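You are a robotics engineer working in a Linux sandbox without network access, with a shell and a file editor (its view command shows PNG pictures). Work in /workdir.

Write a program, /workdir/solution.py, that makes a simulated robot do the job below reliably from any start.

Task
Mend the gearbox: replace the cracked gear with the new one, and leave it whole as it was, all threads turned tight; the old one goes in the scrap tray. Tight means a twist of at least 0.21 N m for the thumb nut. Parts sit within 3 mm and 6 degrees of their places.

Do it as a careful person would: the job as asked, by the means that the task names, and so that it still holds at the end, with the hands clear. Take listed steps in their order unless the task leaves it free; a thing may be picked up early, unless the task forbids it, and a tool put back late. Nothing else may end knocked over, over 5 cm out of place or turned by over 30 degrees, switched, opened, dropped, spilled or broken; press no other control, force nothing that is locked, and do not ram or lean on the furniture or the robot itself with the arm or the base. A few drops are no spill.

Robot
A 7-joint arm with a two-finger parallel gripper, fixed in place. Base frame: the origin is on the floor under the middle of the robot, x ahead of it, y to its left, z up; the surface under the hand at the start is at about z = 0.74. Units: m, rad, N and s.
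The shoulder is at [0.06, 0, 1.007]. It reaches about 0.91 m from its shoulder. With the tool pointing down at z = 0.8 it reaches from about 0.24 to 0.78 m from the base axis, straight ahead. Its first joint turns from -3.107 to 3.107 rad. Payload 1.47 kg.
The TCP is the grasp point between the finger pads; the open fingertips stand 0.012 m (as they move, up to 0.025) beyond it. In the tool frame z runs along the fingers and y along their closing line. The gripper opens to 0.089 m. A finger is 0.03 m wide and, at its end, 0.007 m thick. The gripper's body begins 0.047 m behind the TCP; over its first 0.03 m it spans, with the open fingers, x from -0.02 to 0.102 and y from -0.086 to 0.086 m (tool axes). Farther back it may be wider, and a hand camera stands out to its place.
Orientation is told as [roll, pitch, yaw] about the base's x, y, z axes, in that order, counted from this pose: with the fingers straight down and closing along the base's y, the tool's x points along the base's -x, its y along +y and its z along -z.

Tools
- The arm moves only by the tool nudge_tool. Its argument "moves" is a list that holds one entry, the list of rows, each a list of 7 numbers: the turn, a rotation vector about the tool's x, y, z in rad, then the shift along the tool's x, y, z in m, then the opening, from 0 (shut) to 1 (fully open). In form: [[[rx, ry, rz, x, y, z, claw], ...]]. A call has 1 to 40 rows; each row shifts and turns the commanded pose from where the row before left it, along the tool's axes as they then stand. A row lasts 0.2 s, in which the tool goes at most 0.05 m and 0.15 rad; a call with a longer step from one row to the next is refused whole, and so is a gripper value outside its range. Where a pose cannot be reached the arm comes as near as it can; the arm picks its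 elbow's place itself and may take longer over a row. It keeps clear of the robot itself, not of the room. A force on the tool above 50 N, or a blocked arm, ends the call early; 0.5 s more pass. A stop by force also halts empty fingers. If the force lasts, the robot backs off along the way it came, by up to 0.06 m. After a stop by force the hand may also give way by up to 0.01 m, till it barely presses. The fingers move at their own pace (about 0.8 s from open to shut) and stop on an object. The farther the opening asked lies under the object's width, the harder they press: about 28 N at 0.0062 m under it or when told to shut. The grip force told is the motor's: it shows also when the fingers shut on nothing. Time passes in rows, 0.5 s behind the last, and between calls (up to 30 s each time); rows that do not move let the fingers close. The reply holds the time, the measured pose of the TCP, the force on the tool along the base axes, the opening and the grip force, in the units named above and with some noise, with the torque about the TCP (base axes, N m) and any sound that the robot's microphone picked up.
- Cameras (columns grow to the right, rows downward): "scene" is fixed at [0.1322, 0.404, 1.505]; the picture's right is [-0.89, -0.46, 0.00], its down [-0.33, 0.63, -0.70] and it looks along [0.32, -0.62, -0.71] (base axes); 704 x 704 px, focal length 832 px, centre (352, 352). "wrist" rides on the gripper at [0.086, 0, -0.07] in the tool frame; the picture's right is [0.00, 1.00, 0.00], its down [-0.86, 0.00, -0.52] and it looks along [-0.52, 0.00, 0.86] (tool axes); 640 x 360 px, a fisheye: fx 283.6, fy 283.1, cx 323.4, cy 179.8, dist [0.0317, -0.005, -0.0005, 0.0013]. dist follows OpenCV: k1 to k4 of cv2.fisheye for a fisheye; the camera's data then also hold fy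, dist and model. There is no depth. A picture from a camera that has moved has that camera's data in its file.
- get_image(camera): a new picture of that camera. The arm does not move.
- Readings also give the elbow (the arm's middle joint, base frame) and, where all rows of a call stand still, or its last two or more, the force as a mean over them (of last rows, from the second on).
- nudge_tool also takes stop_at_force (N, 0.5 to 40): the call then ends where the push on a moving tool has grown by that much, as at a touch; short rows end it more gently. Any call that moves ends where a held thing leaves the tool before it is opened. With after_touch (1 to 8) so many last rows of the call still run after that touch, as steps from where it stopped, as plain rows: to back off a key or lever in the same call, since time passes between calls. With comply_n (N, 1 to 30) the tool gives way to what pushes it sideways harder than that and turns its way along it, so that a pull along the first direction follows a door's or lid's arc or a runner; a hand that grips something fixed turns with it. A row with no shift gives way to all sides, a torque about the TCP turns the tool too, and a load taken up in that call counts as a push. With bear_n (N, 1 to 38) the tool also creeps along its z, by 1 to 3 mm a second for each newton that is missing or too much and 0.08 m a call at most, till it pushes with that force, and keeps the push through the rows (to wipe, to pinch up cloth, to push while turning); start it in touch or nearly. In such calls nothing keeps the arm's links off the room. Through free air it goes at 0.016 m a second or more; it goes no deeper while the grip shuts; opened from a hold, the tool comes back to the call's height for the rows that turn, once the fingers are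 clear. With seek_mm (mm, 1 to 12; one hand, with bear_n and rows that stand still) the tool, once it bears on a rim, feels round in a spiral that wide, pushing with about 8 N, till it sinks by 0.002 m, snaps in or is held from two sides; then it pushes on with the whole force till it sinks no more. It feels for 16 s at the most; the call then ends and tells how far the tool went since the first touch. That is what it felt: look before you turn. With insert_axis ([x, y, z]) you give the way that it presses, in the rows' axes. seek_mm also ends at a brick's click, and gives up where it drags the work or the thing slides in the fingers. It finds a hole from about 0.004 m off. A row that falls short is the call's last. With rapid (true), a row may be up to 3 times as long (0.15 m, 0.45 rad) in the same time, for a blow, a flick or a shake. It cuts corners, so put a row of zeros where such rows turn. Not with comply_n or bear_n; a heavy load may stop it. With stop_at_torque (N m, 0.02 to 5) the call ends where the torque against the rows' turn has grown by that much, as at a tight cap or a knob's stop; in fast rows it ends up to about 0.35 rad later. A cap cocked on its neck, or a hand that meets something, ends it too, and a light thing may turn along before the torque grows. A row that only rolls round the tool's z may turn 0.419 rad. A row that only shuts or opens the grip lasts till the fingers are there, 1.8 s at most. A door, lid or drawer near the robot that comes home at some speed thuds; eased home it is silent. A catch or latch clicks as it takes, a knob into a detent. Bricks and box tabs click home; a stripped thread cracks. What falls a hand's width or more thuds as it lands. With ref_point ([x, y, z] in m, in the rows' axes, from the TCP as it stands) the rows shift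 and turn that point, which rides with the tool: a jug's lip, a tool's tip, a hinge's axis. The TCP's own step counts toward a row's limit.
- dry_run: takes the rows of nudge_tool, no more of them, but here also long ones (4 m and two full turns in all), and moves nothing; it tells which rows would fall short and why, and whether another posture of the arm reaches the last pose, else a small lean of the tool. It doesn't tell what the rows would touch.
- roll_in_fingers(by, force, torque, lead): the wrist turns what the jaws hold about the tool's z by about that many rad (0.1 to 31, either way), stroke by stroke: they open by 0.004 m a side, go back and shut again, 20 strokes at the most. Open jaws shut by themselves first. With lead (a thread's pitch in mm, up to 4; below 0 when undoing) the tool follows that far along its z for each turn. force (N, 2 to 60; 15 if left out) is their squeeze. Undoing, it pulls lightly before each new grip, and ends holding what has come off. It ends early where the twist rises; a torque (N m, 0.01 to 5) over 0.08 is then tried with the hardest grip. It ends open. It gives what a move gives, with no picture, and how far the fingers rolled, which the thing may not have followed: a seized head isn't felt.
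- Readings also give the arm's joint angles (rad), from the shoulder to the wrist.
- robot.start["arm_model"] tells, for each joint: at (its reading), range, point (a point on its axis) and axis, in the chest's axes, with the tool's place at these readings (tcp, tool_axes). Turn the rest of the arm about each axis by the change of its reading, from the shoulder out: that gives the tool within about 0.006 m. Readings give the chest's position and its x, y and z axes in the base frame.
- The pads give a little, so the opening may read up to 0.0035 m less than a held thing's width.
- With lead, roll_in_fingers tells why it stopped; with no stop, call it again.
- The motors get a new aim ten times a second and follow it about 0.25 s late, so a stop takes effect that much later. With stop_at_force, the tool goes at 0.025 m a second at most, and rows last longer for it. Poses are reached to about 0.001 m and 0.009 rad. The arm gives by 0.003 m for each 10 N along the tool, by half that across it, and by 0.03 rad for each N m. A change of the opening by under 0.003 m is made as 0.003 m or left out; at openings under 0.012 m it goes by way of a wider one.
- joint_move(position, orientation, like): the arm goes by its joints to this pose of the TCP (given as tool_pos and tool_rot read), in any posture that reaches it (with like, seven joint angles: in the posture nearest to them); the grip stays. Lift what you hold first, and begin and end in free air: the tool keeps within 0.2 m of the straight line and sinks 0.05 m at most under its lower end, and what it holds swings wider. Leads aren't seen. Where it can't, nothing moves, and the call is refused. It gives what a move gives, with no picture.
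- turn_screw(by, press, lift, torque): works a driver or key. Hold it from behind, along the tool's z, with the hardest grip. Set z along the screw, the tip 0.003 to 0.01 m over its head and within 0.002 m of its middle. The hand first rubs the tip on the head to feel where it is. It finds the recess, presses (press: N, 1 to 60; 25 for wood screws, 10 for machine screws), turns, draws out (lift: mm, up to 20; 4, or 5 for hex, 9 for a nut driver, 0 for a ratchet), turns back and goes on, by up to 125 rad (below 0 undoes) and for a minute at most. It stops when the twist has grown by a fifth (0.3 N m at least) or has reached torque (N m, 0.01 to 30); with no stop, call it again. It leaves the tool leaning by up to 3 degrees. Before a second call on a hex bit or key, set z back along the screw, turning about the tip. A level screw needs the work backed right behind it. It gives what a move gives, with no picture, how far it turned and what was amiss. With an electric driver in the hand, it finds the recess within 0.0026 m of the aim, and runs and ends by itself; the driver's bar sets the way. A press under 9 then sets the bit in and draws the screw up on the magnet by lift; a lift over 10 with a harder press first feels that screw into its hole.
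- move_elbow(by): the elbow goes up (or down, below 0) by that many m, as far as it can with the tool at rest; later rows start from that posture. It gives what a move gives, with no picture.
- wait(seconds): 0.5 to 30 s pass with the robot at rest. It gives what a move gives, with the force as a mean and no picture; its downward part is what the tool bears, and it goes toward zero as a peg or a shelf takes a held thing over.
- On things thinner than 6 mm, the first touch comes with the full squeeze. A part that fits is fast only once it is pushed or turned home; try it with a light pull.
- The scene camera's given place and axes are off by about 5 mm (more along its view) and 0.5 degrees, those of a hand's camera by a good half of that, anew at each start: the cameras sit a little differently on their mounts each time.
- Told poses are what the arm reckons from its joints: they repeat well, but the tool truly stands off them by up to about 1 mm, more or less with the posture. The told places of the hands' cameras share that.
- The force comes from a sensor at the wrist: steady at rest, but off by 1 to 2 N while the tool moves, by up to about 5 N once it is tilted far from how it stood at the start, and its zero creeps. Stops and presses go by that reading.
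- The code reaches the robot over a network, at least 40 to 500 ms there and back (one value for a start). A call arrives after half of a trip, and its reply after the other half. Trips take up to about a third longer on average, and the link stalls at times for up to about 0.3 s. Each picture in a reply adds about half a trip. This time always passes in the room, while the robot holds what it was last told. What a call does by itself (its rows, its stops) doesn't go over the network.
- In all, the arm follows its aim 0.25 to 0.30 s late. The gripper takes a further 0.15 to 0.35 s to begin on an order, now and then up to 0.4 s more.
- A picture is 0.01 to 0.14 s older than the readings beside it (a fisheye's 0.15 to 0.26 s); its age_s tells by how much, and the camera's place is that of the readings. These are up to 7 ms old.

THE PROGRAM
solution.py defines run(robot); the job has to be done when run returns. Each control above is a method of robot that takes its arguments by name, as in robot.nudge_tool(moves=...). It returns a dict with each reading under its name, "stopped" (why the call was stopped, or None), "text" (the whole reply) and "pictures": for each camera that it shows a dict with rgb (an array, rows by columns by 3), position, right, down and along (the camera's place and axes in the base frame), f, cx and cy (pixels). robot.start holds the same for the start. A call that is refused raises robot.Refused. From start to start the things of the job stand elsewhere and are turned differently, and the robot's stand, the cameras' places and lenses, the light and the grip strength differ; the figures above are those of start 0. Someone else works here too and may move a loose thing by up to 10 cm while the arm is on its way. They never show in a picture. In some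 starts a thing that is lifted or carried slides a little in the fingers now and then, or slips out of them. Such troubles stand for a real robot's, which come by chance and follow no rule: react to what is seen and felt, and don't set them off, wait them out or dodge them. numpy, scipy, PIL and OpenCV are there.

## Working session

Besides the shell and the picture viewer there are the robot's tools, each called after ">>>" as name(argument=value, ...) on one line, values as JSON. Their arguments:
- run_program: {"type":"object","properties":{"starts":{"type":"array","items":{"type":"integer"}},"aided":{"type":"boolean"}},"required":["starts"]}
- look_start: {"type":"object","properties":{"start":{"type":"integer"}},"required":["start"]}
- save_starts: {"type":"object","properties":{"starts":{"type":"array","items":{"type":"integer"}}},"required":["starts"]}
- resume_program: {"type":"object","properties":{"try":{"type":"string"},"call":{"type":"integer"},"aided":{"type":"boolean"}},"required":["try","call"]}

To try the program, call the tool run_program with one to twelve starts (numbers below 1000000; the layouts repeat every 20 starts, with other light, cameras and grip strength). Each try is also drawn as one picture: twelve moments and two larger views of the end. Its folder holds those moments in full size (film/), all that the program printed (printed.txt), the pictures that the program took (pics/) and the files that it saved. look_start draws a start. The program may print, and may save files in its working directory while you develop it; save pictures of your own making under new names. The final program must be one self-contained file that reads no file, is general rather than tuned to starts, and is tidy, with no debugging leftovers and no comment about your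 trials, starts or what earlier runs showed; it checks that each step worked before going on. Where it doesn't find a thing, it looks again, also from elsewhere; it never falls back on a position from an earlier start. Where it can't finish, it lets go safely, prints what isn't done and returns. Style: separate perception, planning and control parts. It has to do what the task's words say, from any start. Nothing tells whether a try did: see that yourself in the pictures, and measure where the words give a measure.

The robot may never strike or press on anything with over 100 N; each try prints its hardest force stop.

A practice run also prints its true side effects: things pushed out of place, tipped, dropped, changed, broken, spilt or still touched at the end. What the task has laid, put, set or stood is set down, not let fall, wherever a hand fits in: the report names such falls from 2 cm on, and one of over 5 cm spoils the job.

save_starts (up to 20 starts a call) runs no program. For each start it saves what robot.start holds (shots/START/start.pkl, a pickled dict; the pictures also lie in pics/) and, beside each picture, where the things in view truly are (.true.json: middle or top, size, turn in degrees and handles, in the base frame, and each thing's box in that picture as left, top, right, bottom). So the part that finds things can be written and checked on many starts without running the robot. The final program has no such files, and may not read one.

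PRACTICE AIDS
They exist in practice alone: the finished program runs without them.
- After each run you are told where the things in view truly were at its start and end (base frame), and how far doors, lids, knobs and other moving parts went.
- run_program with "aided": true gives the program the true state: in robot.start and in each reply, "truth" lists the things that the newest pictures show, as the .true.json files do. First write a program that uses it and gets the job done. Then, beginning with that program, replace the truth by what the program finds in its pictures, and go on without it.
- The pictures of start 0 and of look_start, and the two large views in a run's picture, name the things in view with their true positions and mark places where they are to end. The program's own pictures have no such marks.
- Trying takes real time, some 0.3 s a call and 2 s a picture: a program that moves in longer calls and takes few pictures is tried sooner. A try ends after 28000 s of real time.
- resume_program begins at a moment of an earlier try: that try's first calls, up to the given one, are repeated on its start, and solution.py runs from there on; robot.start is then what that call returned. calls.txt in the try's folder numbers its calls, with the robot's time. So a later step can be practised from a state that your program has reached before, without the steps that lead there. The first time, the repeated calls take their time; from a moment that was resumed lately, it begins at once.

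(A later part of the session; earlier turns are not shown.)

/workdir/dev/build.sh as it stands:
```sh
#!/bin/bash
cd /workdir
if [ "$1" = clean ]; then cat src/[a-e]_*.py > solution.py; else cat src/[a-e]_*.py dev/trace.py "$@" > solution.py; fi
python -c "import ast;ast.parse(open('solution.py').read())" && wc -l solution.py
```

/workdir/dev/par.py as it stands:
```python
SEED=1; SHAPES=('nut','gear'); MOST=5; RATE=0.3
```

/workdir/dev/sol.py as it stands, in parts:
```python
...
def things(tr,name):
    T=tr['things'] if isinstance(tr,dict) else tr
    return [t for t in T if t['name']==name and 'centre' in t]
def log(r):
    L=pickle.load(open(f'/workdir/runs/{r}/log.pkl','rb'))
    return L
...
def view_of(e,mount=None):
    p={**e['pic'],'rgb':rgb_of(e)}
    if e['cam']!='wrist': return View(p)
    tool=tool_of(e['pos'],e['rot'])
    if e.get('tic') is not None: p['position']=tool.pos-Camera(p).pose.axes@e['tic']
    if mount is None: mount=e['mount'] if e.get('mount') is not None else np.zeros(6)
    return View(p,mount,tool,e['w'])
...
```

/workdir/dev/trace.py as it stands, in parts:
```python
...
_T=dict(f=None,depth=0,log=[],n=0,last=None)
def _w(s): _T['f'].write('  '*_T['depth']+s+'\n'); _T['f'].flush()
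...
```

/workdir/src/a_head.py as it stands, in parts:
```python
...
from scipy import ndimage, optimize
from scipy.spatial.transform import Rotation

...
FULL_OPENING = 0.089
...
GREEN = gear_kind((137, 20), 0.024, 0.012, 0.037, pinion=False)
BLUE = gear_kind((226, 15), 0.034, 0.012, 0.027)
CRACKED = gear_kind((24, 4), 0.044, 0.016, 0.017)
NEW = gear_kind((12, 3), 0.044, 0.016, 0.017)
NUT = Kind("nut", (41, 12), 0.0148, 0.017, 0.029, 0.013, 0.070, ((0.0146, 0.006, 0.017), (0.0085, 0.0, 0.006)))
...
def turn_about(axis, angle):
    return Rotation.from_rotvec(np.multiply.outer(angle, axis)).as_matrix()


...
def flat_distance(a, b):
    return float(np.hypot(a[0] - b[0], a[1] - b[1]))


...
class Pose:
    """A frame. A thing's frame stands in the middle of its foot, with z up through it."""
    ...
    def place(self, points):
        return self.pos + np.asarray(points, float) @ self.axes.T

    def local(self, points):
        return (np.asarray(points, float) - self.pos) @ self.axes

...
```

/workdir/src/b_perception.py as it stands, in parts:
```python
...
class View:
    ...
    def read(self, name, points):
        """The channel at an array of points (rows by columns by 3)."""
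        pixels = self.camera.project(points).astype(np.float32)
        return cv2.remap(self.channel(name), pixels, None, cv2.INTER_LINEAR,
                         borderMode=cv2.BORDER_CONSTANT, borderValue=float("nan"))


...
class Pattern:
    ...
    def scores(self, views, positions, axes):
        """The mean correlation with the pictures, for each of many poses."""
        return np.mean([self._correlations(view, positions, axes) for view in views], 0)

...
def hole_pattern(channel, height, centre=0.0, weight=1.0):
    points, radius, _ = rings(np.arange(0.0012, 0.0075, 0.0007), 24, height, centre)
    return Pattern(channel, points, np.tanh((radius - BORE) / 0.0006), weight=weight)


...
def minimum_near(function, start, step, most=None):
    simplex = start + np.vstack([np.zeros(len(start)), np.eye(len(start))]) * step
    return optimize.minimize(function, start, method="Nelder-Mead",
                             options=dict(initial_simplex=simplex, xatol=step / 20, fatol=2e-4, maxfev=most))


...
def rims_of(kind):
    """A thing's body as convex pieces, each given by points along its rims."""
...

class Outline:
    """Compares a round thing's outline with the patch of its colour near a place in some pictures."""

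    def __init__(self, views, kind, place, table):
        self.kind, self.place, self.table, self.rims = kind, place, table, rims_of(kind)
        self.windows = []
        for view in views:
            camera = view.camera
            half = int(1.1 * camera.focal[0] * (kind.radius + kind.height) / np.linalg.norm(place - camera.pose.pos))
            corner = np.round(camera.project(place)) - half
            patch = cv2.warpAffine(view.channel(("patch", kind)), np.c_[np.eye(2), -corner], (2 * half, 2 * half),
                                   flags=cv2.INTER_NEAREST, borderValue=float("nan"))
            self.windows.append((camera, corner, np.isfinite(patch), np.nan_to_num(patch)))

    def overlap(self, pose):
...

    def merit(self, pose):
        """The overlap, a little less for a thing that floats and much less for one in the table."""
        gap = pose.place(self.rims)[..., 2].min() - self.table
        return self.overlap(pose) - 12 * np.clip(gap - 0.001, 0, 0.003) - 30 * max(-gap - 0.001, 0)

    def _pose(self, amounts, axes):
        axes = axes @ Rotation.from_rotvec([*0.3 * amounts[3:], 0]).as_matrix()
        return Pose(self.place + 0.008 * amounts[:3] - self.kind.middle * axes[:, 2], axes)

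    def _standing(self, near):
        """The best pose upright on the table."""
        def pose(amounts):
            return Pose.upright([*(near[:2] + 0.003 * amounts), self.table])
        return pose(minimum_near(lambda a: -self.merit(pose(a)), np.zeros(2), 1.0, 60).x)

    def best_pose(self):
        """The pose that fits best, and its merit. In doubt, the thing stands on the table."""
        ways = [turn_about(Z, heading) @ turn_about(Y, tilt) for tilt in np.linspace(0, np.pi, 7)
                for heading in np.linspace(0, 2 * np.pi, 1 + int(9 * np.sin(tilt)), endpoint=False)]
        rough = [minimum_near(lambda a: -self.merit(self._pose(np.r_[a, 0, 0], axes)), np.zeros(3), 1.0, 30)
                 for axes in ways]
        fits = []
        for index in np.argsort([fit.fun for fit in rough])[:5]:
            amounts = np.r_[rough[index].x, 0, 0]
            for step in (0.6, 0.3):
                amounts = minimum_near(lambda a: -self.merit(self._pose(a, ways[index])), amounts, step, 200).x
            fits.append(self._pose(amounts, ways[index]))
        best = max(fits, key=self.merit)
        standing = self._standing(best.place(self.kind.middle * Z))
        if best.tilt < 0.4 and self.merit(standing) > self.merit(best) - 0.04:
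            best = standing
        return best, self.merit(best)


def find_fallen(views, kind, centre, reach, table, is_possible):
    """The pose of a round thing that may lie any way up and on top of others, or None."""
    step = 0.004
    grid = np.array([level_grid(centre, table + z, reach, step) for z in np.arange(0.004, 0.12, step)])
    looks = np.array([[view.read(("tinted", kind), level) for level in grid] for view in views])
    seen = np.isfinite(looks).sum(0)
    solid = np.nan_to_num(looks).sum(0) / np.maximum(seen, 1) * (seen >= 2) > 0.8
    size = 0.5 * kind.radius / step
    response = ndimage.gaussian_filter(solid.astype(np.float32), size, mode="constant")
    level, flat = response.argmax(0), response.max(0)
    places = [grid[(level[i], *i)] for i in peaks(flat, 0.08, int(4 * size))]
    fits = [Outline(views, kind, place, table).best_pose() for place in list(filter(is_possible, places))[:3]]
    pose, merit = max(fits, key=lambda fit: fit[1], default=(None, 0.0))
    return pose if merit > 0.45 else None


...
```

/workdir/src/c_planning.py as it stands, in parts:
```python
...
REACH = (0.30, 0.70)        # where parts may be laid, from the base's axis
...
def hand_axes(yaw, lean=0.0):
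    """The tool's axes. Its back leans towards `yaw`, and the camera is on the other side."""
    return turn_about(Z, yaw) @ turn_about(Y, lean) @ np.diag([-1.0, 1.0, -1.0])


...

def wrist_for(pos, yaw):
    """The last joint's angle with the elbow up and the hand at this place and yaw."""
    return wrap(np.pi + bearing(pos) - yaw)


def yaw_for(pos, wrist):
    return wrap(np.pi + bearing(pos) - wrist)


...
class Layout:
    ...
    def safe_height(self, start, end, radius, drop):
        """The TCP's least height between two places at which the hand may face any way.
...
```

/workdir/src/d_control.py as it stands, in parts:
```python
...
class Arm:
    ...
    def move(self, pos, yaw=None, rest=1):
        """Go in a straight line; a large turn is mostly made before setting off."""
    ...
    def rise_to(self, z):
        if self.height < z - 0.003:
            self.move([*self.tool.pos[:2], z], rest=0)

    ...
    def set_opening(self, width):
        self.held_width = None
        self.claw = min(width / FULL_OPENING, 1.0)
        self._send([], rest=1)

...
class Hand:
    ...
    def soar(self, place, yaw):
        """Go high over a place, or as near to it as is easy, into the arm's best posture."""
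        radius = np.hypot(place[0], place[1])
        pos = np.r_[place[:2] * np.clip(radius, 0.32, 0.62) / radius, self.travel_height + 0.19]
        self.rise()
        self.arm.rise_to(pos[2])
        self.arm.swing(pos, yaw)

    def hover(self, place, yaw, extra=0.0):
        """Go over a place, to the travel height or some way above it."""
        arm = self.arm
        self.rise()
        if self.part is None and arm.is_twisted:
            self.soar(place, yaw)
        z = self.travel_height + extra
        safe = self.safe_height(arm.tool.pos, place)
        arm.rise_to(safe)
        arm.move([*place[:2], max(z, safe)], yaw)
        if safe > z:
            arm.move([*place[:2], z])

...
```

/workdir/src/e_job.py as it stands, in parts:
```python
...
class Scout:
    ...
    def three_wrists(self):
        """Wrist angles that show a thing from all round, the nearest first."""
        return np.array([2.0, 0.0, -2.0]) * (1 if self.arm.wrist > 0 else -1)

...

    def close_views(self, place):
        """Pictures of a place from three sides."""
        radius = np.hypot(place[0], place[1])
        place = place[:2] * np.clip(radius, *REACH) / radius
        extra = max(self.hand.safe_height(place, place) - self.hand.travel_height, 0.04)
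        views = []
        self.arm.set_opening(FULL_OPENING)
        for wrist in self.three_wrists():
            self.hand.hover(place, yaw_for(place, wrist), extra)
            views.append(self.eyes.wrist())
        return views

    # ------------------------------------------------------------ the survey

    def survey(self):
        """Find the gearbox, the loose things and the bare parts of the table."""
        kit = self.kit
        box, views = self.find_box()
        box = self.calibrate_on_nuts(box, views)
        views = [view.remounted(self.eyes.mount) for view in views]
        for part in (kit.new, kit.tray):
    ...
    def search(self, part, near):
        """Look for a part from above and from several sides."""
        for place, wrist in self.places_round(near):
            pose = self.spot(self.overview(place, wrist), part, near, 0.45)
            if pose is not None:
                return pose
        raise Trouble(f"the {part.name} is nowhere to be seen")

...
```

View /tmp/p.png

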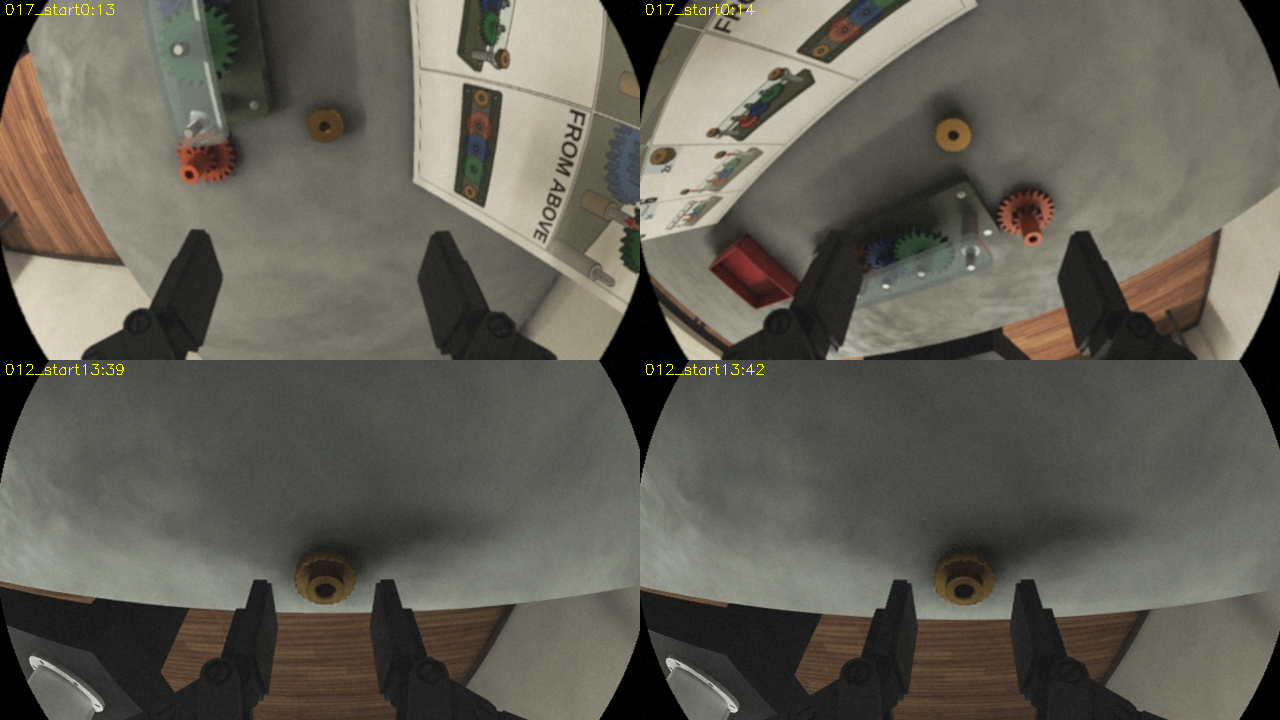

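```bash
cd /workdir; python - <<'EOF'
p='src/b_perception.py'; s=open(p).read()
a=s.index("    def merit(self, pose):"); b=s.index("def find_fallen")
s=s[:a]+'''    def merit(self, pose):
        """The overlap, a little less for a thing that floats and much less for one in the table."""
        gap = pose.place(self.rims)[..., 2].min() - self.table
        return self.overlap(pose) - 15 * np.clip(gap - 0.0005, 0, 0.003) - 30 * max(-gap - 0.0005, 0)

    def _pose(self, amounts):
        """A pose from its middle's shift in units of 8 mm, and its heading and tilt in units of 0.3 rad."""
        axes = turn_about(Z, 0.3 * amounts[3]) @ turn_about(Y, 0.3 * amounts[4])
        return Pose(self.place + 0.008 * amounts[:3] - self.kind.middle * axes[:, 2], axes)

    def _on_table(self, amounts):
        pose = self._pose(amounts)
        return Pose(pose.pos - (pose.place(self.rims)[..., 2].min() - self.table) * Z, pose.axes)

    def _improve(self, amounts, free, posing, steps, most):
        """Change the amounts with the indices `free` for the better. Gives them and their merit."""
        def changed(values):
            return amounts + values @ np.eye(5)[free]
        values = np.zeros(len(free))
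        for step in steps:
            fit = minimum_near(lambda v: -self.merit(posing(changed(v))), values, step, most)
            values = fit.x
        return changed(values), -fit.fun

    def _best(self, tilts, shifts, turns, posing):
        """The best pose and its merit, beginning from some tilts in all headings."""
        starts = [np.array([0, 0, 0, heading, tilt]) / 0.3 for tilt in tilts
                  for heading in np.linspace(0, 2 * np.pi, 1 + int(9 * np.sin(tilt)), endpoint=False)]
        rough = sorted((self._improve(a, shifts, posing, [1.0], 30) for a in starts), key=lambda fit: -fit[1])
        fine = [self._improve(a, shifts + turns, posing, [0.6, 0.3], 150) for a, _ in rough[:5]]
        amounts, merit = max(fine, key=lambda fit: fit[1])
        return posing(amounts), merit

    def best_pose(self):
        """The pose that fits best, and its merit. In doubt, the thing lies flat, and on the table."""
        flat = rest_tilts(self.kind)
        fits = [self._best(flat, [0, 1], [3], self._on_table),
                self._best(flat, [0, 1, 2], [3], self._pose),
                self._best(np.linspace(0, np.pi, 7), [0, 1, 2], [3, 4], self._pose)]
        return fits[np.argmax([merit - doubt for (_, merit), doubt in zip(fits, (0.0, 0.02, 0.05))])]


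'''+s[b:]
s=s.replace('''class Outline:''','''def rest_tilts(kind):
    """The tilts at which a round thing can lie on something flat."""
    profile = [(radius, z) for radius, *ends in kind.discs for z in ends] + [(0, 0), (0, kind.height)]
    return [np.arctan2(abs(out), -up) for out, up, _ in ConvexHull(profile).equations if out > -0.5]


class Outline:''')
open(p,'w').write(s)
p='src/a_head.py'; s=open(p).read()
s=s.replace("from scipy.spatial.transform","from scipy.spatial import ConvexHull\nfrom scipy.spatial.transform"); open(p,'w').write(s)
p='src/e_job.py'; s=open(p).read()
a=s.index("    def close_views"); b=s.index("    # ------------------------------------------------------------ the survey")
s=s[:a]+'''    def close_views(self, place):
        """Slanting pictures of a place from three sides."""
        views = []
        self.arm.set_opening(FULL_OPENING)
        for wrist in self.three_wrists():
            yaw = yaw_for(place, wrist)
            stand = within_reach(place[:2] + 0.08 * hand_axes(yaw)[:2, 0], *REACH)
            self.hand.hover(stand, yaw, max(self.hand.safe_height(stand, stand) - self.hand.travel_height, 0.03))
            views.append(self.eyes.wrist())
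        return views

'''+s[b:]
open(p,'w').write(s)
p='src/d_control.py'; s=open(p).read()
s=s.replace('''        radius = np.hypot(place[0], place[1])
        pos = np.r_[place[:2] * np.clip(radius, 0.32, 0.62) / radius, self.travel_height + 0.19]
''','''        pos = np.r_[within_reach(place, 0.32, 0.62), self.travel_height + 0.19]
''')
s=s.replace('''        arm.rise_to(safe)
        arm.move([*place[:2], max(z, safe)], yaw)''','''        arm.rise_to(max(z, safe))
        arm.move([*place[:2], max(z, safe)], yaw)''')
open(p,'w').write(s)
p='src/c_planning.py'; s=open(p).read()
s=s.replace('''def wrist_for(''','''def within_reach(pos, nearest, farthest):
    """The nearest place on the floor plan that lies within these distances of the base's axis."""
    radius = np.hypot(pos[0], pos[1])
    return np.asarray(pos[:2]) * np.clip(radius, nearest, farthest) / radius


def wrist_for(''')
open(p,'w').write(s)
EOF
cat > dev/t7.py <<'EOF'
exec(open('/workdir/dev/sol.py').read())
import re
from multiprocessing import Pool
NAMES={'nut':'thumb nut','green':'green gear','blue':'blue gear','cracked':'cracked gear','new':'new gear'}
KINDS={'nut':NUT,'green':GREEN,'blue':BLUE,'cracked':CRACKED,'new':NEW}
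def sets(r):
    out=[]; cur=None; part=None
    for l in open(f'/workdir/runs/{r}/trace.txt'):
        m=re.search(r'> locate\((\w+)',l)
        if m: part=m.group(1)
        if '> close_views' in l: cur=[]
        m=re.search(r'PIC (\d+)',l)
        if m and cur is not None: cur.append(int(m.group(1)))
        if '< close_views' in l: out.append((part,cur)); cur=None
    return out
def one(a):
    r,part,idx=a; L=LOGS[r]; kind=KINDS[part]
    mid=np.mean([L[i]['pos'] for i in idx],0)
    ts=[t for i in idx for t in things(L[i]['truth'],NAMES[part])]
    if not ts: return f'{r} {part} {idx[0]} no truth'
    t=min(ts,key=lambda t:flat_distance(t['centre'],mid)); views=[view_of(L[i]) for i in idx]
    t0=time.process_time(); res=[]
    orig=Outline._best
    def spy(self,*a): x=orig(self,*a); res.append(x); return x
    Outline._best=spy
    p=find_fallen(views,kind,np.array(t['centre']),0.03,L[idx[0]]['table'],lambda p:True); Outline._best=orig
    s=f"{r[4:]} {part} {idx[0]} true t{t['tilt']} z{t['centre'][2]}"
    if p is None: return s+' NONE '+str([round(m,2) for _,m in res])
    o=Outline(views,kind,np.array(t['centre']),L[idx[0]]['table'])
    per=[o._best([x],[0,1],[3],o._on_table)[1] for x in sorted(rest_tilts(kind))]
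    return s+' -> t%.0f err %s'%(np.degrees(p.tilt),np.round((p.place(kind.height/2*Z)-t['centre'])*1e3).astype(int))+' fits '+' '.join('%.0f:%.2f'%(np.degrees(q.tilt),m) for q,m in res[:3])+' rest '+str(np.round(per,2))+' %.1fs'%(time.process_time()-t0)
if __name__=='__main__':
    step=int(sys.argv[1]); LOGS={r:log(r) for r in sys.argv[2:]}
    jobs=[(r,p,i) for r in LOGS for p,i in sets(r) if p in KINDS][::step]
    with Pool(8) as P: print('\n'.join(P.map(one,jobs)))
EOF
nproc; python dev/t7.py 4 017_start0 017_start3 017_start4 017_start5 017_start8
```

```text
2
start0 nut 10 true t0 z0.749 -> t45 err [0 2 3] fits 45:0.94 0:0.94 36:0.95 rest [0.94 0.93 0.83 0.81] 1.4s
start0 nut 22 true t0 z0.749 -> t45 err [0 2 3] fits 45:0.93 45:0.93 26:0.94 rest [0.92 0.93 0.81 0.8 ] 1.4s
start0 nut 34 true t0 z0.749 -> t45 err [2 2 3] fits 45:0.91 45:0.91 147:0.94 rest [0.91 0.91 0.81 0.81] 1.4s
start0 nut 46 true t0 z0.749 -> t45 err [-1  1  3] fits 45:0.92 45:0.92 25:0.94 rest [0.91 0.93 0.82 0.8 ] 1.5s
start0 nut 58 true t0 z0.749 -> t0 err [ 0  0 -1] fits 0:0.93 0:0.92 26:0.94 rest [0.93 0.92 0.82 0.81] 1.4s
start0 nut 70 true t0 z0.749 -> t45 err [-1  2  3] fits 45:0.92 45:0.92 26:0.94 rest [0.92 0.92 0.82 0.8 ] 1.4s
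start0 nut 82 true t90 z0.754 -> t90 err [0 0 1] fits 90:0.89 90:0.89 95:0.91 rest [0.7  0.76 0.89 0.67] 1.4s
start0 nut 94 true t90 z0.754 -> t90 err [1 1 1] fits 90:0.89 90:0.89 96:0.91 rest [0.71 0.77 0.89 0.67] 1.5s
start0 nut 106 true t90 z0.754 -> t90 err [1 0 1] fits 90:0.88 90:0.89 95:0.91 rest [0.7  0.76 0.89 0.67] 1.5s
start3 nut 45 true t90 z0.754 -> t90 err [1 1 1] fits 90:0.89 90:0.89 96:0.92 rest [0.68 0.73 0.89 0.63] 1.5s
start3 nut 57 true t0 z0.749 -> t0 err [0 0 0] fits 0:0.93 0:0.93 3:0.94 rest [0.93 0.91 0.79 0.84] 1.4s
start3 nut 69 true t0 z0.749 -> t0 err [0 0 0] fits 0:0.93 0:0.92 26:0.94 rest [0.93 0.92 0.79 0.81] 1.5s
start3 nut 81 true t90 z0.754 -> t90 err [0 0 1] fits 90:0.91 90:0.91 93:0.93 rest [0.69 0.74 0.91 0.65] 1.4s
start3 nut 93 true t90 z0.754 -> t90 err [1 0 1] fits 90:0.91 90:0.91 94:0.91 rest [0.69 0.74 0.91 0.65] 1.5s
start3 nut 105 true t0 z0.749 -> t0 err [0 0 0] fits 0:0.93 0:0.93 23:0.95 rest [0.93 0.92 0.8  0.8 ] 1.4s
start3 nut 117 true t0 z0.749 -> t0 err [0 1 0] fits 0:0.93 0:0.93 145:0.95 rest [0.93 0.92 0.79 0.8 ] 1.4s
start3 nut 129 true t0 z0.749 -> t0 err [0 1 0] fits 0:0.93 0:0.93 25:0.95 rest [0.93 0.92 0.79 0.81] 1.5s
start4 nut 16 true t0 z0.749 -> t45 err [ 0 -2  3] fits 45:0.92 45:0.92 141:0.94 rest [0.92 0.92 0.81 0.81] 1.5s
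start4 nut 28 true t0 z0.749 -> t45 err [-1  0  3] fits 45:0.93 45:0.93 29:0.94 rest [0.91 0.93 0.8  0.78] 1.5s
start4 nut 40 true t90 z0.754 -> t90 err [1 0 1] fits 90:0.86 90:0.87 97:0.90 rest [0.69 0.74 0.86 0.67] 1.5s
start4 nut 52 true t0 z0.749 -> t45 err [-1 -1  3] fits 45:0.93 45:0.92 25:0.94 rest [0.91 0.92 0.81 0.8 ] 1.5s
start4 nut 64 true t0 z0.749 -> t45 err [-1  0  3] fits 45:0.93 45:0.93 140:0.94 rest [0.91 0.93 0.8  0.81] 1.5s
start4 nut 76 true t90 z0.754 -> t90 err [1 0 1] fits 90:0.87 90:0.87 97:0.90 rest [0.69 0.74 0.87 0.67] 1.5s
start4 nut 88 true t0 z0.749 -> t45 err [-1 -2  3] fits 45:0.93 45:0.93 35:0.94 rest [0.92 0.93 0.79 0.82] 1.5s
start5 cracked 20 true t0 z0.766 -> t0 err [ 0 -1 -4] fits 0:0.86 0:0.87 8:0.88 rest [0.86 0.63 0.72 0.57] 2.1s
start5 blue 44 true t0 z0.757 -> t0 err [-1  0  0] fits 0:0.93 0:0.94 3:0.94 rest [0.94 0.6  0.71 0.65] 1.9s
start8 nut 47 true t90 z0.754 -> t90 err [0 0 1] fits 90:0.90 90:0.90 95:0.93 rest [0.71 0.77 0.9  0.68] 1.5s
017_start8 nut 59 no truth
start8 nut 71 true t0 z0.749 -> t45 err [-2  0  3] fits 45:0.93 45:0.93 36:0.94 rest [0.92 0.92 0.81 0.81] 1.5s
start8 nut 83 true t0 z0.749 -> t0 err [0 0 0] fits 0:0.92 45:0.92 27:0.94 rest [0.92 0.92 0.79 0.8 ] 1.5s
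start8 nut 95 true t0 z0.749 -> t0 err [0 0 0] fits 0:0.92 0:0.92 29:0.94 rest [0.92 0.92 0.79 0.8 ] 1.5s
start8 nut 107 true t0 z0.749 -> t45 err [-2  1  3] fits 45:0.92 45:0.92 141:0.94 rest [0.92 0.92 0.79 0.8 ] 1.5s
start8 nut 119 true t0 z0.749 -> t0 err [0 0 0] fits 0:0.92 0:0.92 33:0.94 rest [0.92 0.92 0.79 0.81] 1.5s
start8 nut 131 true t0 z0.749 -> t0 err [0 0 0] fits 0:0.92 45:0.92 144:0.94 rest [0.92 0.92 0.8  0.81] 1.4s
```

```bash
cd /workdir; python - <<'EOF'
p='src/b_perception.py'; s=open(p).read()
s=s.replace('''    """Compares a round thing's outline with the patch of its colour near a place in some pictures."""

    def __init__(self, views, kind, place, table):
        self.kind, self.place, self.table, self.rims = kind, place, table, rims_of(kind)
''','''    """Compares a round thing's outline and bore with the patch of its colour near a place in some pictures."""

    def __init__(self, views, kind, place, table):
        self.views, self.kind, self.place, self.table = views, kind, place, table
        self.rims = rims_of(kind)
        self.mouths = [hole_pattern(("paint", kind), z) for z in (0.0, kind.height)]
''')
s=s.replace('''    def merit(self, pose):
        """The overlap, a little less for a thing that floats and much less for one in the table."""
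        gap = pose.place(self.rims)[..., 2].min() - self.table
        return self.overlap(pose) - 15 * np.clip(gap - 0.0005, 0, 0.003) - 30 * max(-gap - 0.0005, 0)
''','''    def bore(self, pose):
        """How well the bore's mouth shows at whichever end faces each camera."""
        facing = [self.mouths[int(pose.local(view.camera.pose.pos)[2] > 0)] for view in self.views]
        return np.mean([mouth.scores([view], pose.pos[None], pose.axes[None]) for mouth, view in zip(facing, self.views)])

    def merit(self, pose):
        """How well a pose fits; a little less for one that floats and much less for one in the table."""
        gap = pose.place(self.rims)[..., 2].min() - self.table
        return (self.overlap(pose) + 0.2 * max(self.bore(pose), 0)
                - 15 * np.clip(gap - 0.0005, 0, 0.003) - 30 * max(-gap - 0.0005, 0))
''')
open(p,'w').write(s)
EOF
sed -i 's/Pool(8)/Pool(2)/' dev/t7.py; python dev/t7.py 7 017_start0 017_start3 017_start4 017_start5 017_start8; dev/build.sh dev/par.py dev/inject.py
```

```text
start0 nut 10 true t0 z0.749 -> t0 err [ 0  1 -1] fits 0:1.11 0:1.12 2:1.12 rest [1.11 1.02 0.83 0.99] 3.1s
start0 nut 31 true t90 z0.754 -> t90 err [1 1 1] fits 90:0.89 90:0.90 96:0.91 rest [0.74 0.79 0.89 0.7 ] 3.3s
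start0 nut 52 true t0 z0.749 -> t0 err [ 1  0 -1] fits 0:1.10 0:1.10 5:1.10 rest [1.1  0.99 0.82 0.98] 3.1s
start0 nut 73 true t0 z0.749 -> t0 err [ 0  0 -1] fits 0:1.09 0:1.09 4:1.09 rest [1.09 1.   0.84 0.98] 3.1s
start0 nut 94 true t90 z0.754 -> t90 err [1 1 1] fits 90:0.89 90:0.89 98:0.92 rest [0.73 0.78 0.89 0.69] 3.2s
start3 nut 42 true t0 z0.749 -> t0 err [0 0 0] fits 0:1.12 0:1.12 2:1.12 rest [1.12 0.99 0.83 1.  ] 3.1s
start3 nut 63 true t0 z0.749 -> t0 err [0 0 0] fits 0:1.11 0:1.11 1:1.12 rest [1.11 0.99 0.82 0.99] 3.1s
start3 nut 84 true t0 z0.749 -> t0 err [0 1 0] fits 0:1.10 0:1.11 7:1.11 rest [1.11 0.99 0.82 0.98] 3.1s
start3 nut 105 true t0 z0.749 -> t0 err [0 0 0] fits 0:1.12 0:1.12 1:1.12 rest [1.12 0.99 0.8  0.99] 3.1s
start3 nut 126 true t90 z0.754 -> t90 err [0 0 1] fits 90:0.89 90:0.90 97:0.92 rest [0.68 0.73 0.89 0.64] 3.1s
start4 nut 22 true t0 z0.749 -> t0 err [ 0 -1  0] fits 0:1.10 0:1.10 3:1.10 rest [1.1  0.98 0.82 1.  ] 3.0s
start4 nut 43 true t0 z0.749 -> t0 err [0 0 0] fits 0:1.11 0:1.10 2:1.10 rest [1.1  0.99 0.8  0.99] 3.0s
start4 nut 64 true t0 z0.749 -> t0 err [0 0 0] fits 0:1.10 0:1.10 1:1.10 rest [1.1  0.99 0.81 0.99] 3.0s
start4 nut 85 true t0 z0.749 -> t0 err [0 0 0] fits 0:1.10 0:1.10 9:1.10 rest [1.09 0.99 0.8  0.99] 3.0s
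start5 blue 34 true t0 z0.757 -> t0 err [-1  0  0] fits 0:1.12 0:1.13 1:1.13 rest [1.12 0.61 0.75 0.85] 3.5s
start8 nut 50 true t0 z0.749 -> t0 err [0 0 0] fits 0:1.12 0:1.12 7:1.12 rest [1.12 0.99 0.79 1.  ] 3.1s
start8 nut 71 true t0 z0.749 -> t0 err [0 0 0] fits 0:1.11 0:1.11 7:1.12 rest [1.11 0.98 0.82 1.  ] 3.0s
start8 nut 92 true t0 z0.749 -> t0 err [0 0 0] fits 0:1.11 0:1.12 2:1.12 rest [1.11 0.99 0.81 0.99] 3.1s
start8 nut 113 true t0 z0.749 -> t0 err [0 1 0] fits 0:1.11 0:1.11 0:1.11 rest [1.11 0.99 0.8  1.  ] 3.1s
start8 nut 134 true t0 z0.749 -> t0 err [0 1 0] fits 0:1.11 0:1.11 1:1.12 rest [1.11 0.99 0.79 1.  ] 3.1s
1943 solution.py
```

```bash
cd /workdir; cat > dev/inject.py <<'EOF'


# ---- development fault injector: opens the fingers in mid-carry to exercise the recovery
_I=dict(n=0,rng=None)
def _inject(f,name,k):
    job=_T.get('job')
    if job is None: return f(**k)
    if _I['rng'] is None: _I['rng']=np.random.default_rng([SEED,int(abs(job.scout.eyes.tcp_in_camera).sum()*1e7)])
    _rng=_I['rng']
    if name=='nudge_tool' and job.hand.part is not None and job.arm.held_width is not None and not job.hand.part.astray \
            and job.hand.part.kind.shape in SHAPES and _I['n']<MOST and 'bear_n' not in k and 'stop_at_force' not in k and len(k['moves'][0])>3 and _rng.random()<RATE:
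        rows=k['moves'][0]; i=int(_rng.integers(0,max(len(rows)-2,1))); _I['n']+=1
        w=min((job.arm.opening+0.02)/FULL_OPENING,1)
        tumble=_rng.random()<TUMBLE and job.arm.height>job.hand.travel_height-0.004
        _w('INJECT %s at row %d of %d tumble %s'%(job.hand.part.name,i,len(rows),tumble)); print('inject',job.hand.part.name,'tumble'*int(tumble))
        if tumble:
            a=_rng.uniform(0.6,1.2)/9
            f(moves=[rows[:max(i,len(rows)//2)]+[[0,0,0,0,0,-0.015,0]]+[[0,a,0,0,0,0,0]]*9+[[0,0,0,0,0,0,w]]*5+[[0,-a,0,0,0,0,w]]*9])
        else:
            f(moves=[[row if j<i else [*row[:6],w] for j,row in enumerate(rows)]])
        r=dict(f(moves=[[[0,0,0,0,0,0,w]]*3])); r['stopped']='the held thing left the tool (injected)'
        return r
    return f(**k)
_T['inject']=_inject
EOF
cat > dev/outcomes.py <<'EOF'
exec(open('/workdir/dev/t7.py').read().split("def one(a)")[0])
NAMES['cover']='acrylic cover'
for d in sorted(glob.glob(f'/workdir/runs/{sys.argv[1]}_*')):
    r=d.split('/')[-1]; L=log(r); print('==',r); S=iter(sets(r)); part=None
    for l in open(d+'/trace.txt'):
        l=l.strip()
        if l.startswith('INJECT'): print(' ',l[:60])
        if l.startswith('< close_views'):
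            part,idx=next(S); mid=np.mean([L[i]['pos'] for i in idx],0)
            ts=[t for i in idx for t in things(L[i]['truth'],NAMES[part])] if L[idx[0]]['truth'] else []
            t=min(ts,key=lambda t:flat_distance(t['centre'],mid)) if ts else None
            print('     pic',idx[0],'true',t and (t['centre'],t['tilt']),end=' ')
        if l.startswith('< spot_fallen'): print('found',l[14:60])
        if l.startswith('. rise_over_seat') and part and not l.endswith('None'): print('rise',l.split('->')[1]); 
        if l.startswith('< take_up_first') and part: print('       ',l[16:70])
        if l.startswith(('> fit_','> lay_aside','> scrap')): part=None
        if l.startswith('!!') and l!=last: print('    ',l[:110])
        last=l
EOF
echo "SEED=2; SHAPES=('nut','gear'); MOST=5; RATE=0.3; TUMBLE=0.7" > dev/par.py; dev/build.sh dev/par.py dev/inject.py
```

```text
1947 solution.py
```

>>> run_program(starts=[0,3,4,7,8,9], aided=true)

```text
start 0: the program ran to its end; ended at 970 s after 505 calls; force stops 0; side effects: gb cracked was dropped, not set down; picture: runs/018_start0/film.png
truly, at the start (base frame, m): new gear middle [0.445, -0.3, 0.762], turned -83.0 degrees; blue gear middle [0.478, -0.16, 0.784], turned -90.0 degrees; green gear middle [0.478, -0.202, 0.789], turned -90.0 degrees; acrylic cover middle [0.478, -0.16, 0.806], turned -90.0 degrees; thumb nut middle [0.478, -0.068, 0.818], turned -90.0 degrees; thumb nut middle [0.478, -0.252, 0.818], turned -90.0 degrees; cracked gear middle [0.478, -0.118, 0.779], turned -90.0 degrees; scrap tray top [0.528, 0.1, 0.744], turned -90.0 degrees; gearbox leaflet middle [0.726, -0.135, 0.873], turned -88.0 degrees; scrap tray middle [0.528, 0.1, 0.755], turned -90.0 degrees
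truly, at the end (base frame, m): new gear middle [0.478, -0.118, 0.779], turned -59.0 degrees; blue gear middle [0.478, -0.16, 0.784], turned -70.0 degrees; green gear middle [0.478, -0.201, 0.789], turned -100.0 degrees; acrylic cover middle [0.479, -0.16, 0.806], turned -90.0 degrees; thumb nut middle [0.478, -0.068, 0.818], turned -67.0 degrees; thumb nut middle [0.478, -0.252, 0.818], turned -53.0 degrees; cracked gear middle [0.542, 0.075, 0.766], turned -59.0 degrees; scrap tray top [0.528, 0.1, 0.744], turned -90.0 degrees; scrap tray middle [0.528, 0.1, 0.755], turned -90.0 degrees; gearbox leaflet middle [0.726, -0.135, 0.873], turned -88.0 degrees
inject blue gear 
Trouble at 'take off the blue gear': it slipped out of the fingers
inject cracked gear 
Trouble at 'put the cracked gear in the tray': it slipped out of the fingers
inject new gear 
Trouble at 'fit the new gear': it slipped out of the fingers
inject blue gear 
Trouble at 'fit the blue gear': it slipped out of the fingers
inject blue gear 
Trouble at 'fit the blue gear': it slipped out of the fingers
The gearbox is mended.
clock 968.6 calls 500 pics 69

start 3: the program ran to its end; ended at 1042 s after 574 calls; force stops 0; side effects: gb cracked was dropped, not set down; picture: runs/018_start3/film.png
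truly, at the start (base frame, m): new gear middle [0.621, 0.149, 0.762], turned -47.0 degrees; blue gear middle [0.451, 0.296, 0.784], turned -45.0 degrees; green gear middle [0.481, 0.266, 0.789], turned -45.0 degrees; acrylic cover middle [0.451, 0.296, 0.806], turned -45.0 degrees; thumb nut middle [0.386, 0.361, 0.818], turned -45.0 degrees; thumb nut middle [0.516, 0.231, 0.818], turned -45.0 degrees; cracked gear middle [0.422, 0.325, 0.779], turned -45.0 degrees; scrap tray top [0.303, 0.515, 0.744], turned -45.0 degrees
truly, at the end (base frame, m): new gear middle [0.421, 0.325, 0.779], turned -33.0 degrees; blue gear middle [0.451, 0.296, 0.784], turned -49.0 degrees; green gear middle [0.481, 0.266, 0.789], turned -75.0 degrees; acrylic cover middle [0.451, 0.295, 0.806], turned -45.0 degrees; thumb nut middle [0.386, 0.361, 0.818], turned -21.0 degrees; thumb nut middle [0.516, 0.231, 0.818], turned -24.0 degrees; cracked gear middle [0.278, 0.517, 0.766], turned 18.0 degrees; scrap tray top [0.302, 0.515, 0.744], turned -45.0 degrees; scrap tray middle [0.302, 0.515, 0.755], turned -45.0 degrees; gearbox leaflet middle [0.622, 0.587, 0.873], turned -40.0 degrees
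inject green gear tumble
Trouble at 'take off the green gear': it slipped out of the fingers
inject cracked gear tumble
Trouble at 'put the cracked gear in the tray': it slipped out of the fingers
inject cracked gear tumble
Trouble at 'put the cracked gear in the tray': it slipped out of the fingers
inject nut at the green gear 
Trouble at 'screw on the nut at the green gear': it slipped out of the fingers
inject nut at the new gear 
Trouble at 'screw on the nut at the new gear': it slipped out of the fingers
The gearbox is mended.
clock 1041.5 calls 569 pics 79

start 4: the program ran to its end; ended at 1080 s after 597 calls; force stops 0; side effects: none; picture: runs/018_start4/film.png
truly, at the start (base frame, m): new gear middle [0.314, 0.303, 0.762], turned -79.0 degrees; blue gear middle [0.451, 0.366, 0.784], turned -45.0 degrees; green gear middle [0.481, 0.337, 0.789], turned -45.0 degrees; acrylic cover middle [0.451, 0.366, 0.806], turned -45.0 degrees; thumb nut middle [0.386, 0.431, 0.818], turned -45.0 degrees; thumb nut middle [0.516, 0.301, 0.818], turned -45.0 degrees; cracked gear middle [0.422, 0.396, 0.779], turned -45.0 degrees; scrap tray top [0.303, 0.586, 0.744], turned -45.0 degrees
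truly, at the end (base frame, m): new gear middle [0.421, 0.396, 0.779], turned -176.0 degrees; blue gear middle [0.451, 0.366, 0.784], turned -46.0 degrees; green gear middle [0.48, 0.337, 0.789], turned -92.0 degrees; acrylic cover middle [0.451, 0.367, 0.806], turned -45.0 degrees; thumb nut middle [0.386, 0.431, 0.818], turned -34.0 degrees; thumb nut middle [0.516, 0.301, 0.818], turned 54.0 degrees; cracked gear middle [0.313, 0.58, 0.766], turned -30.0 degrees; scrap tray top [0.303, 0.586, 0.744], turned -45.0 degrees; scrap tray middle [0.303, 0.586, 0.755], turned -45.0 degrees; gearbox leaflet middle [0.719, 0.464, 0.873], turned -52.0 degrees
inject new gear 
Trouble at 'fit the new gear': it slipped out of the fingers
inject new gear 
Trouble at 'fit the new gear': it slipped out of the fingers
inject new gear 
Trouble at 'fit the new gear': it slipped out of the fingers
inject blue gear 
Trouble at 'fit the blue gear': it slipped out of the fingers
inject green gear tumble
Trouble at 'fit the green gear': it slipped out of the fingers
The gearbox is mended.
clock 1079.7 calls 592 pics 83

start 7: the program ran to its end; ended at 1191 s after 646 calls; force stops 0; side effects: none; picture: runs/018_start7/film.png
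truly, at the start (base frame, m): new gear middle [0.514, -0.431, 0.762], turned -42.0 degrees; blue gear middle [0.478, -0.21, 0.784], turned -90.0 degrees; green gear middle [0.478, -0.252, 0.789], turned -90.0 degrees; acrylic cover middle [0.478, -0.21, 0.806], turned -90.0 degrees; thumb nut middle [0.478, -0.118, 0.818], turned -90.0 degrees; thumb nut middle [0.478, -0.302, 0.818], turned -90.0 degrees; cracked gear middle [0.478, -0.168, 0.779], turned -90.0 degrees; scrap tray top [0.528, 0.05, 0.744], turned -90.0 degrees; scrap tray middle [0.528, 0.05, 0.755], turned -90.0 degrees; gearbox leaflet middle [0.753, -0.142, 0.873], turned -88.0 degrees
truly, at the end (base frame, m): new gear middle [0.478, -0.168, 0.779], turned -28.0 degrees; blue gear middle [0.478, -0.21, 0.784], turned -167.0 degrees; green gear middle [0.478, -0.252, 0.789], turned -100.0 degrees; acrylic cover middle [0.478, -0.21, 0.806], turned -90.0 degrees; thumb nut middle [0.478, -0.118, 0.818], turned 109.0 degrees; thumb nut middle [0.478, -0.302, 0.818], turned -56.0 degrees; cracked gear middle [0.529, 0.05, 0.766], turned -60.0 degrees; scrap tray top [0.528, 0.05, 0.744], turned -90.0 degrees; scrap tray middle [0.528, 0.05, 0.755], turned -90.0 degrees; gearbox leaflet middle [0.753, -0.142, 0.873], turned -88.0 degrees
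inject nut at the green gear tumble
Trouble at 'take off the nut at the green gear': it slipped out of the fingers
inject nut at the new gear tumble
Trouble at 'take off the nut at the new gear': it slipped out of the fingers
inject blue gear 
Trouble at 'fit the blue gear': it slipped out of the fingers
inject nut at the green gear 
Trouble at 'screw on the nut at the green gear': it slipped out of the fingers
inject nut at the green gear 
Trouble at 'screw on the nut at the green gear': it slipped out of the fingers
Trouble at 'screw on the nut at the green gear': the fingers shut to 0.000 m, not 0.029 m
The gearbox is mended.
clock 1190.5 calls 641 pics 91

start 8: the program ran to its end; ended at 872 s after 455 calls; force stops 0; side effects: none; picture: runs/018_start8/film.png
truly, at the start (base frame, m): new gear middle [0.69, 0.236, 0.762], turned 59.0 degrees; blue gear middle [0.416, 0.331, 0.784], turned -45.0 degrees; green gear middle [0.445, 0.301, 0.789], turned -45.0 degrees; acrylic cover middle [0.416, 0.331, 0.806], turned -45.0 degrees; thumb nut middle [0.351, 0.396, 0.818], turned -45.0 degrees; thumb nut middle [0.481, 0.266, 0.818], turned -45.0 degrees; cracked gear middle [0.386, 0.361, 0.779], turned -45.0 degrees; scrap tray top [0.267, 0.55, 0.744], turned -45.0 degrees; scrap tray middle [0.267, 0.55, 0.755], turned -45.0 degrees
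truly, at the end (base frame, m): new gear middle [0.69, 0.236, 0.762], turned 59.0 degrees; blue gear middle [0.416, 0.331, 0.784], turned -45.0 degrees; green gear middle [0.445, 0.301, 0.789], turned -45.0 degrees; acrylic cover middle [0.416, 0.331, 0.806], turned -45.0 degrees; thumb nut middle [0.327, 0.424, 0.754], turned 59.0 degrees; thumb nut middle [0.524, 0.151, 0.749], turned -149.0 degrees; cracked gear middle [0.386, 0.361, 0.779], turned -45.0 degrees; scrap tray top [0.267, 0.55, 0.744], turned -45.0 degrees; scrap tray middle [0.267, 0.55, 0.755], turned -45.0 degrees; gearbox leaflet middle [0.586, 0.611, 0.873], turned -52.0 degrees
inject nut at the new gear 
Trouble at 'take off the nut at the new gear': it slipped out of the fingers
Trouble at 'take off the nut at the new gear': the nut at the new gear could not be pinned down
Trouble at 'take off the nut at the new gear': the nut at the new gear could not be pinned down
Trouble at 'take off the nut at the new gear': the nut at the new gear could not be pinned down
Trouble at 'take off the nut at the new gear': the nut at the new gear could not be pinned down
Trouble at 'take off the nut at the new gear': the nut at the new gear could not be pinned down
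Not done: take off the nut at the new gear; take off the cover; take off the green gear; take off the blue gear; put the cracked gear in the tray; fit the new gear; fit the blue gear; fit the green gear; fit the cover; screw on the nut at the green gear; screw on the nut at the new gear; see that the cracked gear is still in the tray
clock 872.3 calls 454 pics 128

start 9: the program ran to its end; ended at 1259 s after 618 calls; force stops 0; side effects: none; picture: runs/018_start9/film.png
truly, at the start (base frame, m): new gear middle [0.475, 0.292, 0.762], turned 120.0 degrees; blue gear middle [0.557, 0.331, 0.784], turned -45.0 degrees; green gear middle [0.587, 0.302, 0.789], turned -45.0 degrees; acrylic cover middle [0.557, 0.331, 0.806], turned -45.0 degrees; thumb nut middle [0.492, 0.396, 0.818], turned -45.0 degrees; thumb nut middle [0.622, 0.266, 0.818], turned -45.0 degrees; cracked gear middle [0.528, 0.361, 0.779], turned -45.0 degrees; scrap tray top [0.409, 0.55, 0.744], turned -45.0 degrees
truly, at the end (base frame, m): new gear middle [0.527, 0.361, 0.779], turned 121.0 degrees; blue gear middle [0.557, 0.331, 0.784], turned -93.0 degrees; green gear middle [0.587, 0.302, 0.789], turned -70.0 degrees; acrylic cover middle [0.557, 0.331, 0.806], turned -45.0 degrees; thumb nut middle [0.492, 0.396, 0.818], turned -114.0 degrees; thumb nut middle [0.622, 0.266, 0.818], turned -165.0 degrees; cracked gear middle [0.406, 0.549, 0.766], turned -30.0 degrees; scrap tray top [0.409, 0.55, 0.744], turned -45.0 degrees; scrap tray middle [0.409, 0.55, 0.755], turned -45.0 degrees; gearbox leaflet middle [0.682, 0.6, 0.873], turned -47.0 degrees
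inject nut at the new gear tumble
Trouble at 'take off the nut at the new gear': it slipped out of the fingers
inject nut at the green gear 
Trouble at 'screw on the nut at the green gear': it slipped out of the fingers
inject nut at the green gear 
Trouble at 'screw on the nut at the green gear': it slipped out of the fingers
inject nut at the green gear tumble
Trouble at 'screw on the nut at the green gear': it slipped out of the fingers
The gearbox is mended.
clock 1257.6 calls 614 pics 87
```

```bash
cd /workdir; python dev/outcomes.py 018 | awk '/== 018_start8/{c=0; e=1} /== 018_start9/{e=0} {if(e){c++; if(c<12)print} else print}' | cut -c1-150 | grep -v "true (\[.*\], 0) found .* t0.0)"
```

```text
== 018_start0
  INJECT blue gear at row 1 of 10 tumble False
     !! Slipped('it slipped out of the fingers')
  INJECT cracked gear at row 0 of 4 tumble False
     !! Slipped('it slipped out of the fingers')
  INJECT new gear at row 0 of 5 tumble False
     !! Slipped('it slipped out of the fingers')
  INJECT blue gear at row 2 of 5 tumble False
     !! Slipped('it slipped out of the fingers')
  INJECT blue gear at row 0 of 5 tumble False
     !! Slipped('it slipped out of the fingers')
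== 018_start3
  INJECT green gear at row 5 of 8 tumble True
     !! Slipped('it slipped out of the fingers')
  INJECT cracked gear at row 2 of 11 tumble True
     !! Slipped('it slipped out of the fingers')
     pic 17 true ([0.444, 0.474, 0.759], 119) found P([456.8, 488.1, 768.8] 0.863 t117.8)
     pic 20 true ([0.444, 0.474, 0.759], 119) found P([457.1, 488.7, 768.8] 0.854 t117.8)
        S([452.4, 483.3, 781.1] y0.85 l-0.25 w0.059)
        S([192.0, 406.5, 763.3] y3.93 l1.25 w0.059)
  INJECT cracked gear at row 1 of 4 tumble True
     !! Slipped('it slipped out of the fingers')
     pic 29 true ([0.278, 0.517, 0.766], 0) found P([273.6, 516.8, 743.9] 0.064 t5.2)
  INJECT nut at the green gear at row 0 of 5 tumble False
     !! Slipped('it slipped out of the fingers')
  INJECT nut at the new gear at row 0 of 5 tumble False
     !! Slipped('it slipped out of the fingers')
     pic 64 true ([0.285, 0.296, 0.748], 180) found P([284.5, 296.8, 757.3] 3.133 t180.0)
     pic 67 true ([0.285, 0.296, 0.748], 180) found P([284.2, 296.4, 757.3] -3.091 t180.0)
        S([281.8, 300.6, 768.9] y5.24 l-0.25 w0.029)
        S([315.6, 254.8, 762.9] y4.45 l1.25 w0.030)
== 018_start4
  INJECT new gear at row 0 of 7 tumble False
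     !! Slipped('it slipped out of the fingers')
  INJECT new gear at row 2 of 5 tumble False
     !! Slipped('it slipped out of the fingers')
  INJECT new gear at row 4 of 8 tumble False
     !! Slipped('it slipped out of the fingers')
  INJECT blue gear at row 2 of 5 tumble False
     !! Slipped('it slipped out of the fingers')
  INJECT green gear at row 0 of 7 tumble True
     !! Slipped('it slipped out of the fingers')
     pic 54 true ([0.569, 0.312, 0.755], 142) found P([571.2, 304.8, 764.3] -1.144 t139.9)
     pic 57 true ([0.569, 0.312, 0.755], 142) found P([570.9, 305.2, 764.3] -1.228 t139.9)
        S([571.2, 304.2, 775.3] y1.91 l-0.25 w0.059)
        S([237.6, 362.4, 768.5] y4.45 l1.25 w0.060)
     pic 60 true ([0.241, 0.382, 0.755], 142) found P([239.4, 374.9, 764.3] -1.790 t139.9)
        S([240.8, 380.9, 775.3] y4.49 l-0.25 w0.059)
        S([237.1, 362.3, 770.3] y4.45 l1.25 w0.060)
== 018_start7
  INJECT nut at the green gear at row 1 of 4 tumble True
     !! Slipped('it slipped out of the fingers')
     pic 10 true ([0.481, -0.258, 0.822], 55) found P([480.3, -263.1, 817.2] 1.765 t44.5)
     pic 13 true ([0.481, -0.258, 0.822], 55) found P([483.6, -266.2, 818.4] 1.945 t58.4)
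        S([480.0, -257.1, 844.0] y5.09 l0.00 w0.029)
        S([289.1, -356.1, 765.6] y2.09 l1.02 w0.028)
  INJECT nut at the new gear at row 1 of 7 tumble True
     !! Slipped('it slipped out of the fingers')
     pic 19 true ([0.451, -0.086, 0.754], 90) found P([453.8, -94.6, 754.6] 1.880 t90.0)
        S([448.8, -79.0, 773.6] y5.02 l-0.25 w0.029)
        S([352.0, -47.9, 762.0] y3.66 l1.25 w0.030)
  INJECT blue gear at row 2 of 5 tumble False
     !! Slipped('it slipped out of the fingers')
  INJECT nut at the green gear at row 4 of 9 tumble False
     !! Slipped('it slipped out of the fingers')
  INJECT nut at the green gear at row 1 of 5 tumble False
     !! Slipped('it slipped out of the fingers')
     pic 66 true None found P([281.0, -321.0, 757.0] -3.063 t180.0)
     pic 69 true None found P([281.1, -320.7, 757.0] -2.948 t180.0)
        S([283.5, -324.9, 768.6] y2.09 l-0.25 w0.029)
     !! Trouble('the fingers shut to 0.000 m, not 0.029 m')
     pic 72 true ([0.305, -0.412, 0.748], 180) found P([304.0, -411.4, 757.0] -3.118 t180.0)
     pic 75 true ([0.305, -0.412, 0.748], 180) found P([304.1, -411.4, 757.0] -2.997 t180.0)
        S([306.6, -415.6, 768.6] y2.09 l-0.25 w0.029)
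        S([348.1, -259.4, 762.6] y2.62 l1.25 w0.030)
== 018_start8
  INJECT nut at the new gear at row 1 of 7 tumble False
     !! Slipped('it slipped out of the fingers')
     pic 11 true ([0.327, 0.424, 0.754], 90) found P([334.2, 419.5, 754.6] 2.640 t90.0)
     pic 14 true ([0.327, 0.424, 0.754], 90) found P([333.0, 418.1, 754.6] 2.520 t90.0)
     pic 20 true ([0.327, 0.424, 0.754], 90) found P([333.3, 418.8, 754.6] 2.557 t90.0)
     pic 26 true ([0.327, 0.424, 0.754], 90) found P([334.0, 419.9, 754.6] 2.608 t90.0)
     !! Trouble('the nut at the new gear could not be pinned down')
     pic 32 true ([0.327, 0.424, 0.754], 90) found P([334.0, 419.4, 754.6] 2.615 t90.0)
     pic 38 true ([0.327, 0.424, 0.754], 90) found P([334.0, 419.2, 754.6] 2.581 t90.0)
     pic 44 true ([0.327, 0.424, 0.754], 90) found P([334.3, 419.4, 754.6] 2.613 t90.0)
== 018_start9
  INJECT nut at the new gear at row 4 of 7 tumble True
     !! Slipped('it slipped out of the fingers')
  INJECT nut at the green gear at row 2 of 5 tumble False
     !! Slipped('it slipped out of the fingers')
     pic 53 true ([0.645, 0.161, 0.754], 90) found P([639.7, 155.5, 754.5] 0.751 t90.0)
        S([648.2, 163.4, 774.1] y0.75 l0.00 w0.029)
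        S([554.6, 184.3, 774.1] y7.59 l-0.35 w0.031)
  INJECT nut at the green gear at row 1 of 4 tumble False
     !! Slipped('it slipped out of the fingers')
     pic 62 true ([0.622, 0.266, 0.825], 0) rise  0.0064
  INJECT nut at the green gear at row 5 of 12 tumble True
     !! Slipped('it slipped out of the fingers')
     pic 65 true ([0.705, 0.287, 0.748], 180) found P([704.5, 287.2, 756.9] -3.052 t180.0)
     pic 68 true ([0.705, 0.287, 0.748], 180) found P([704.4, 287.6, 756.9] -3.062 t180.0)
        S([704.4, 287.6, 765.6] y3.93 l0.00 w0.029)
        S([538.3, 186.4, 761.9] y3.40 l1.25 w0.029)
     pic 71 true ([0.551, 0.184, 0.754], 90) found P([544.2, 181.1, 754.5] 0.383 t90.0)
        S([554.8, 185.3, 774.1] y0.38 l0.00 w0.029)
        S([554.4, 184.0, 773.7] y7.59 l-0.35 w0.031)
```

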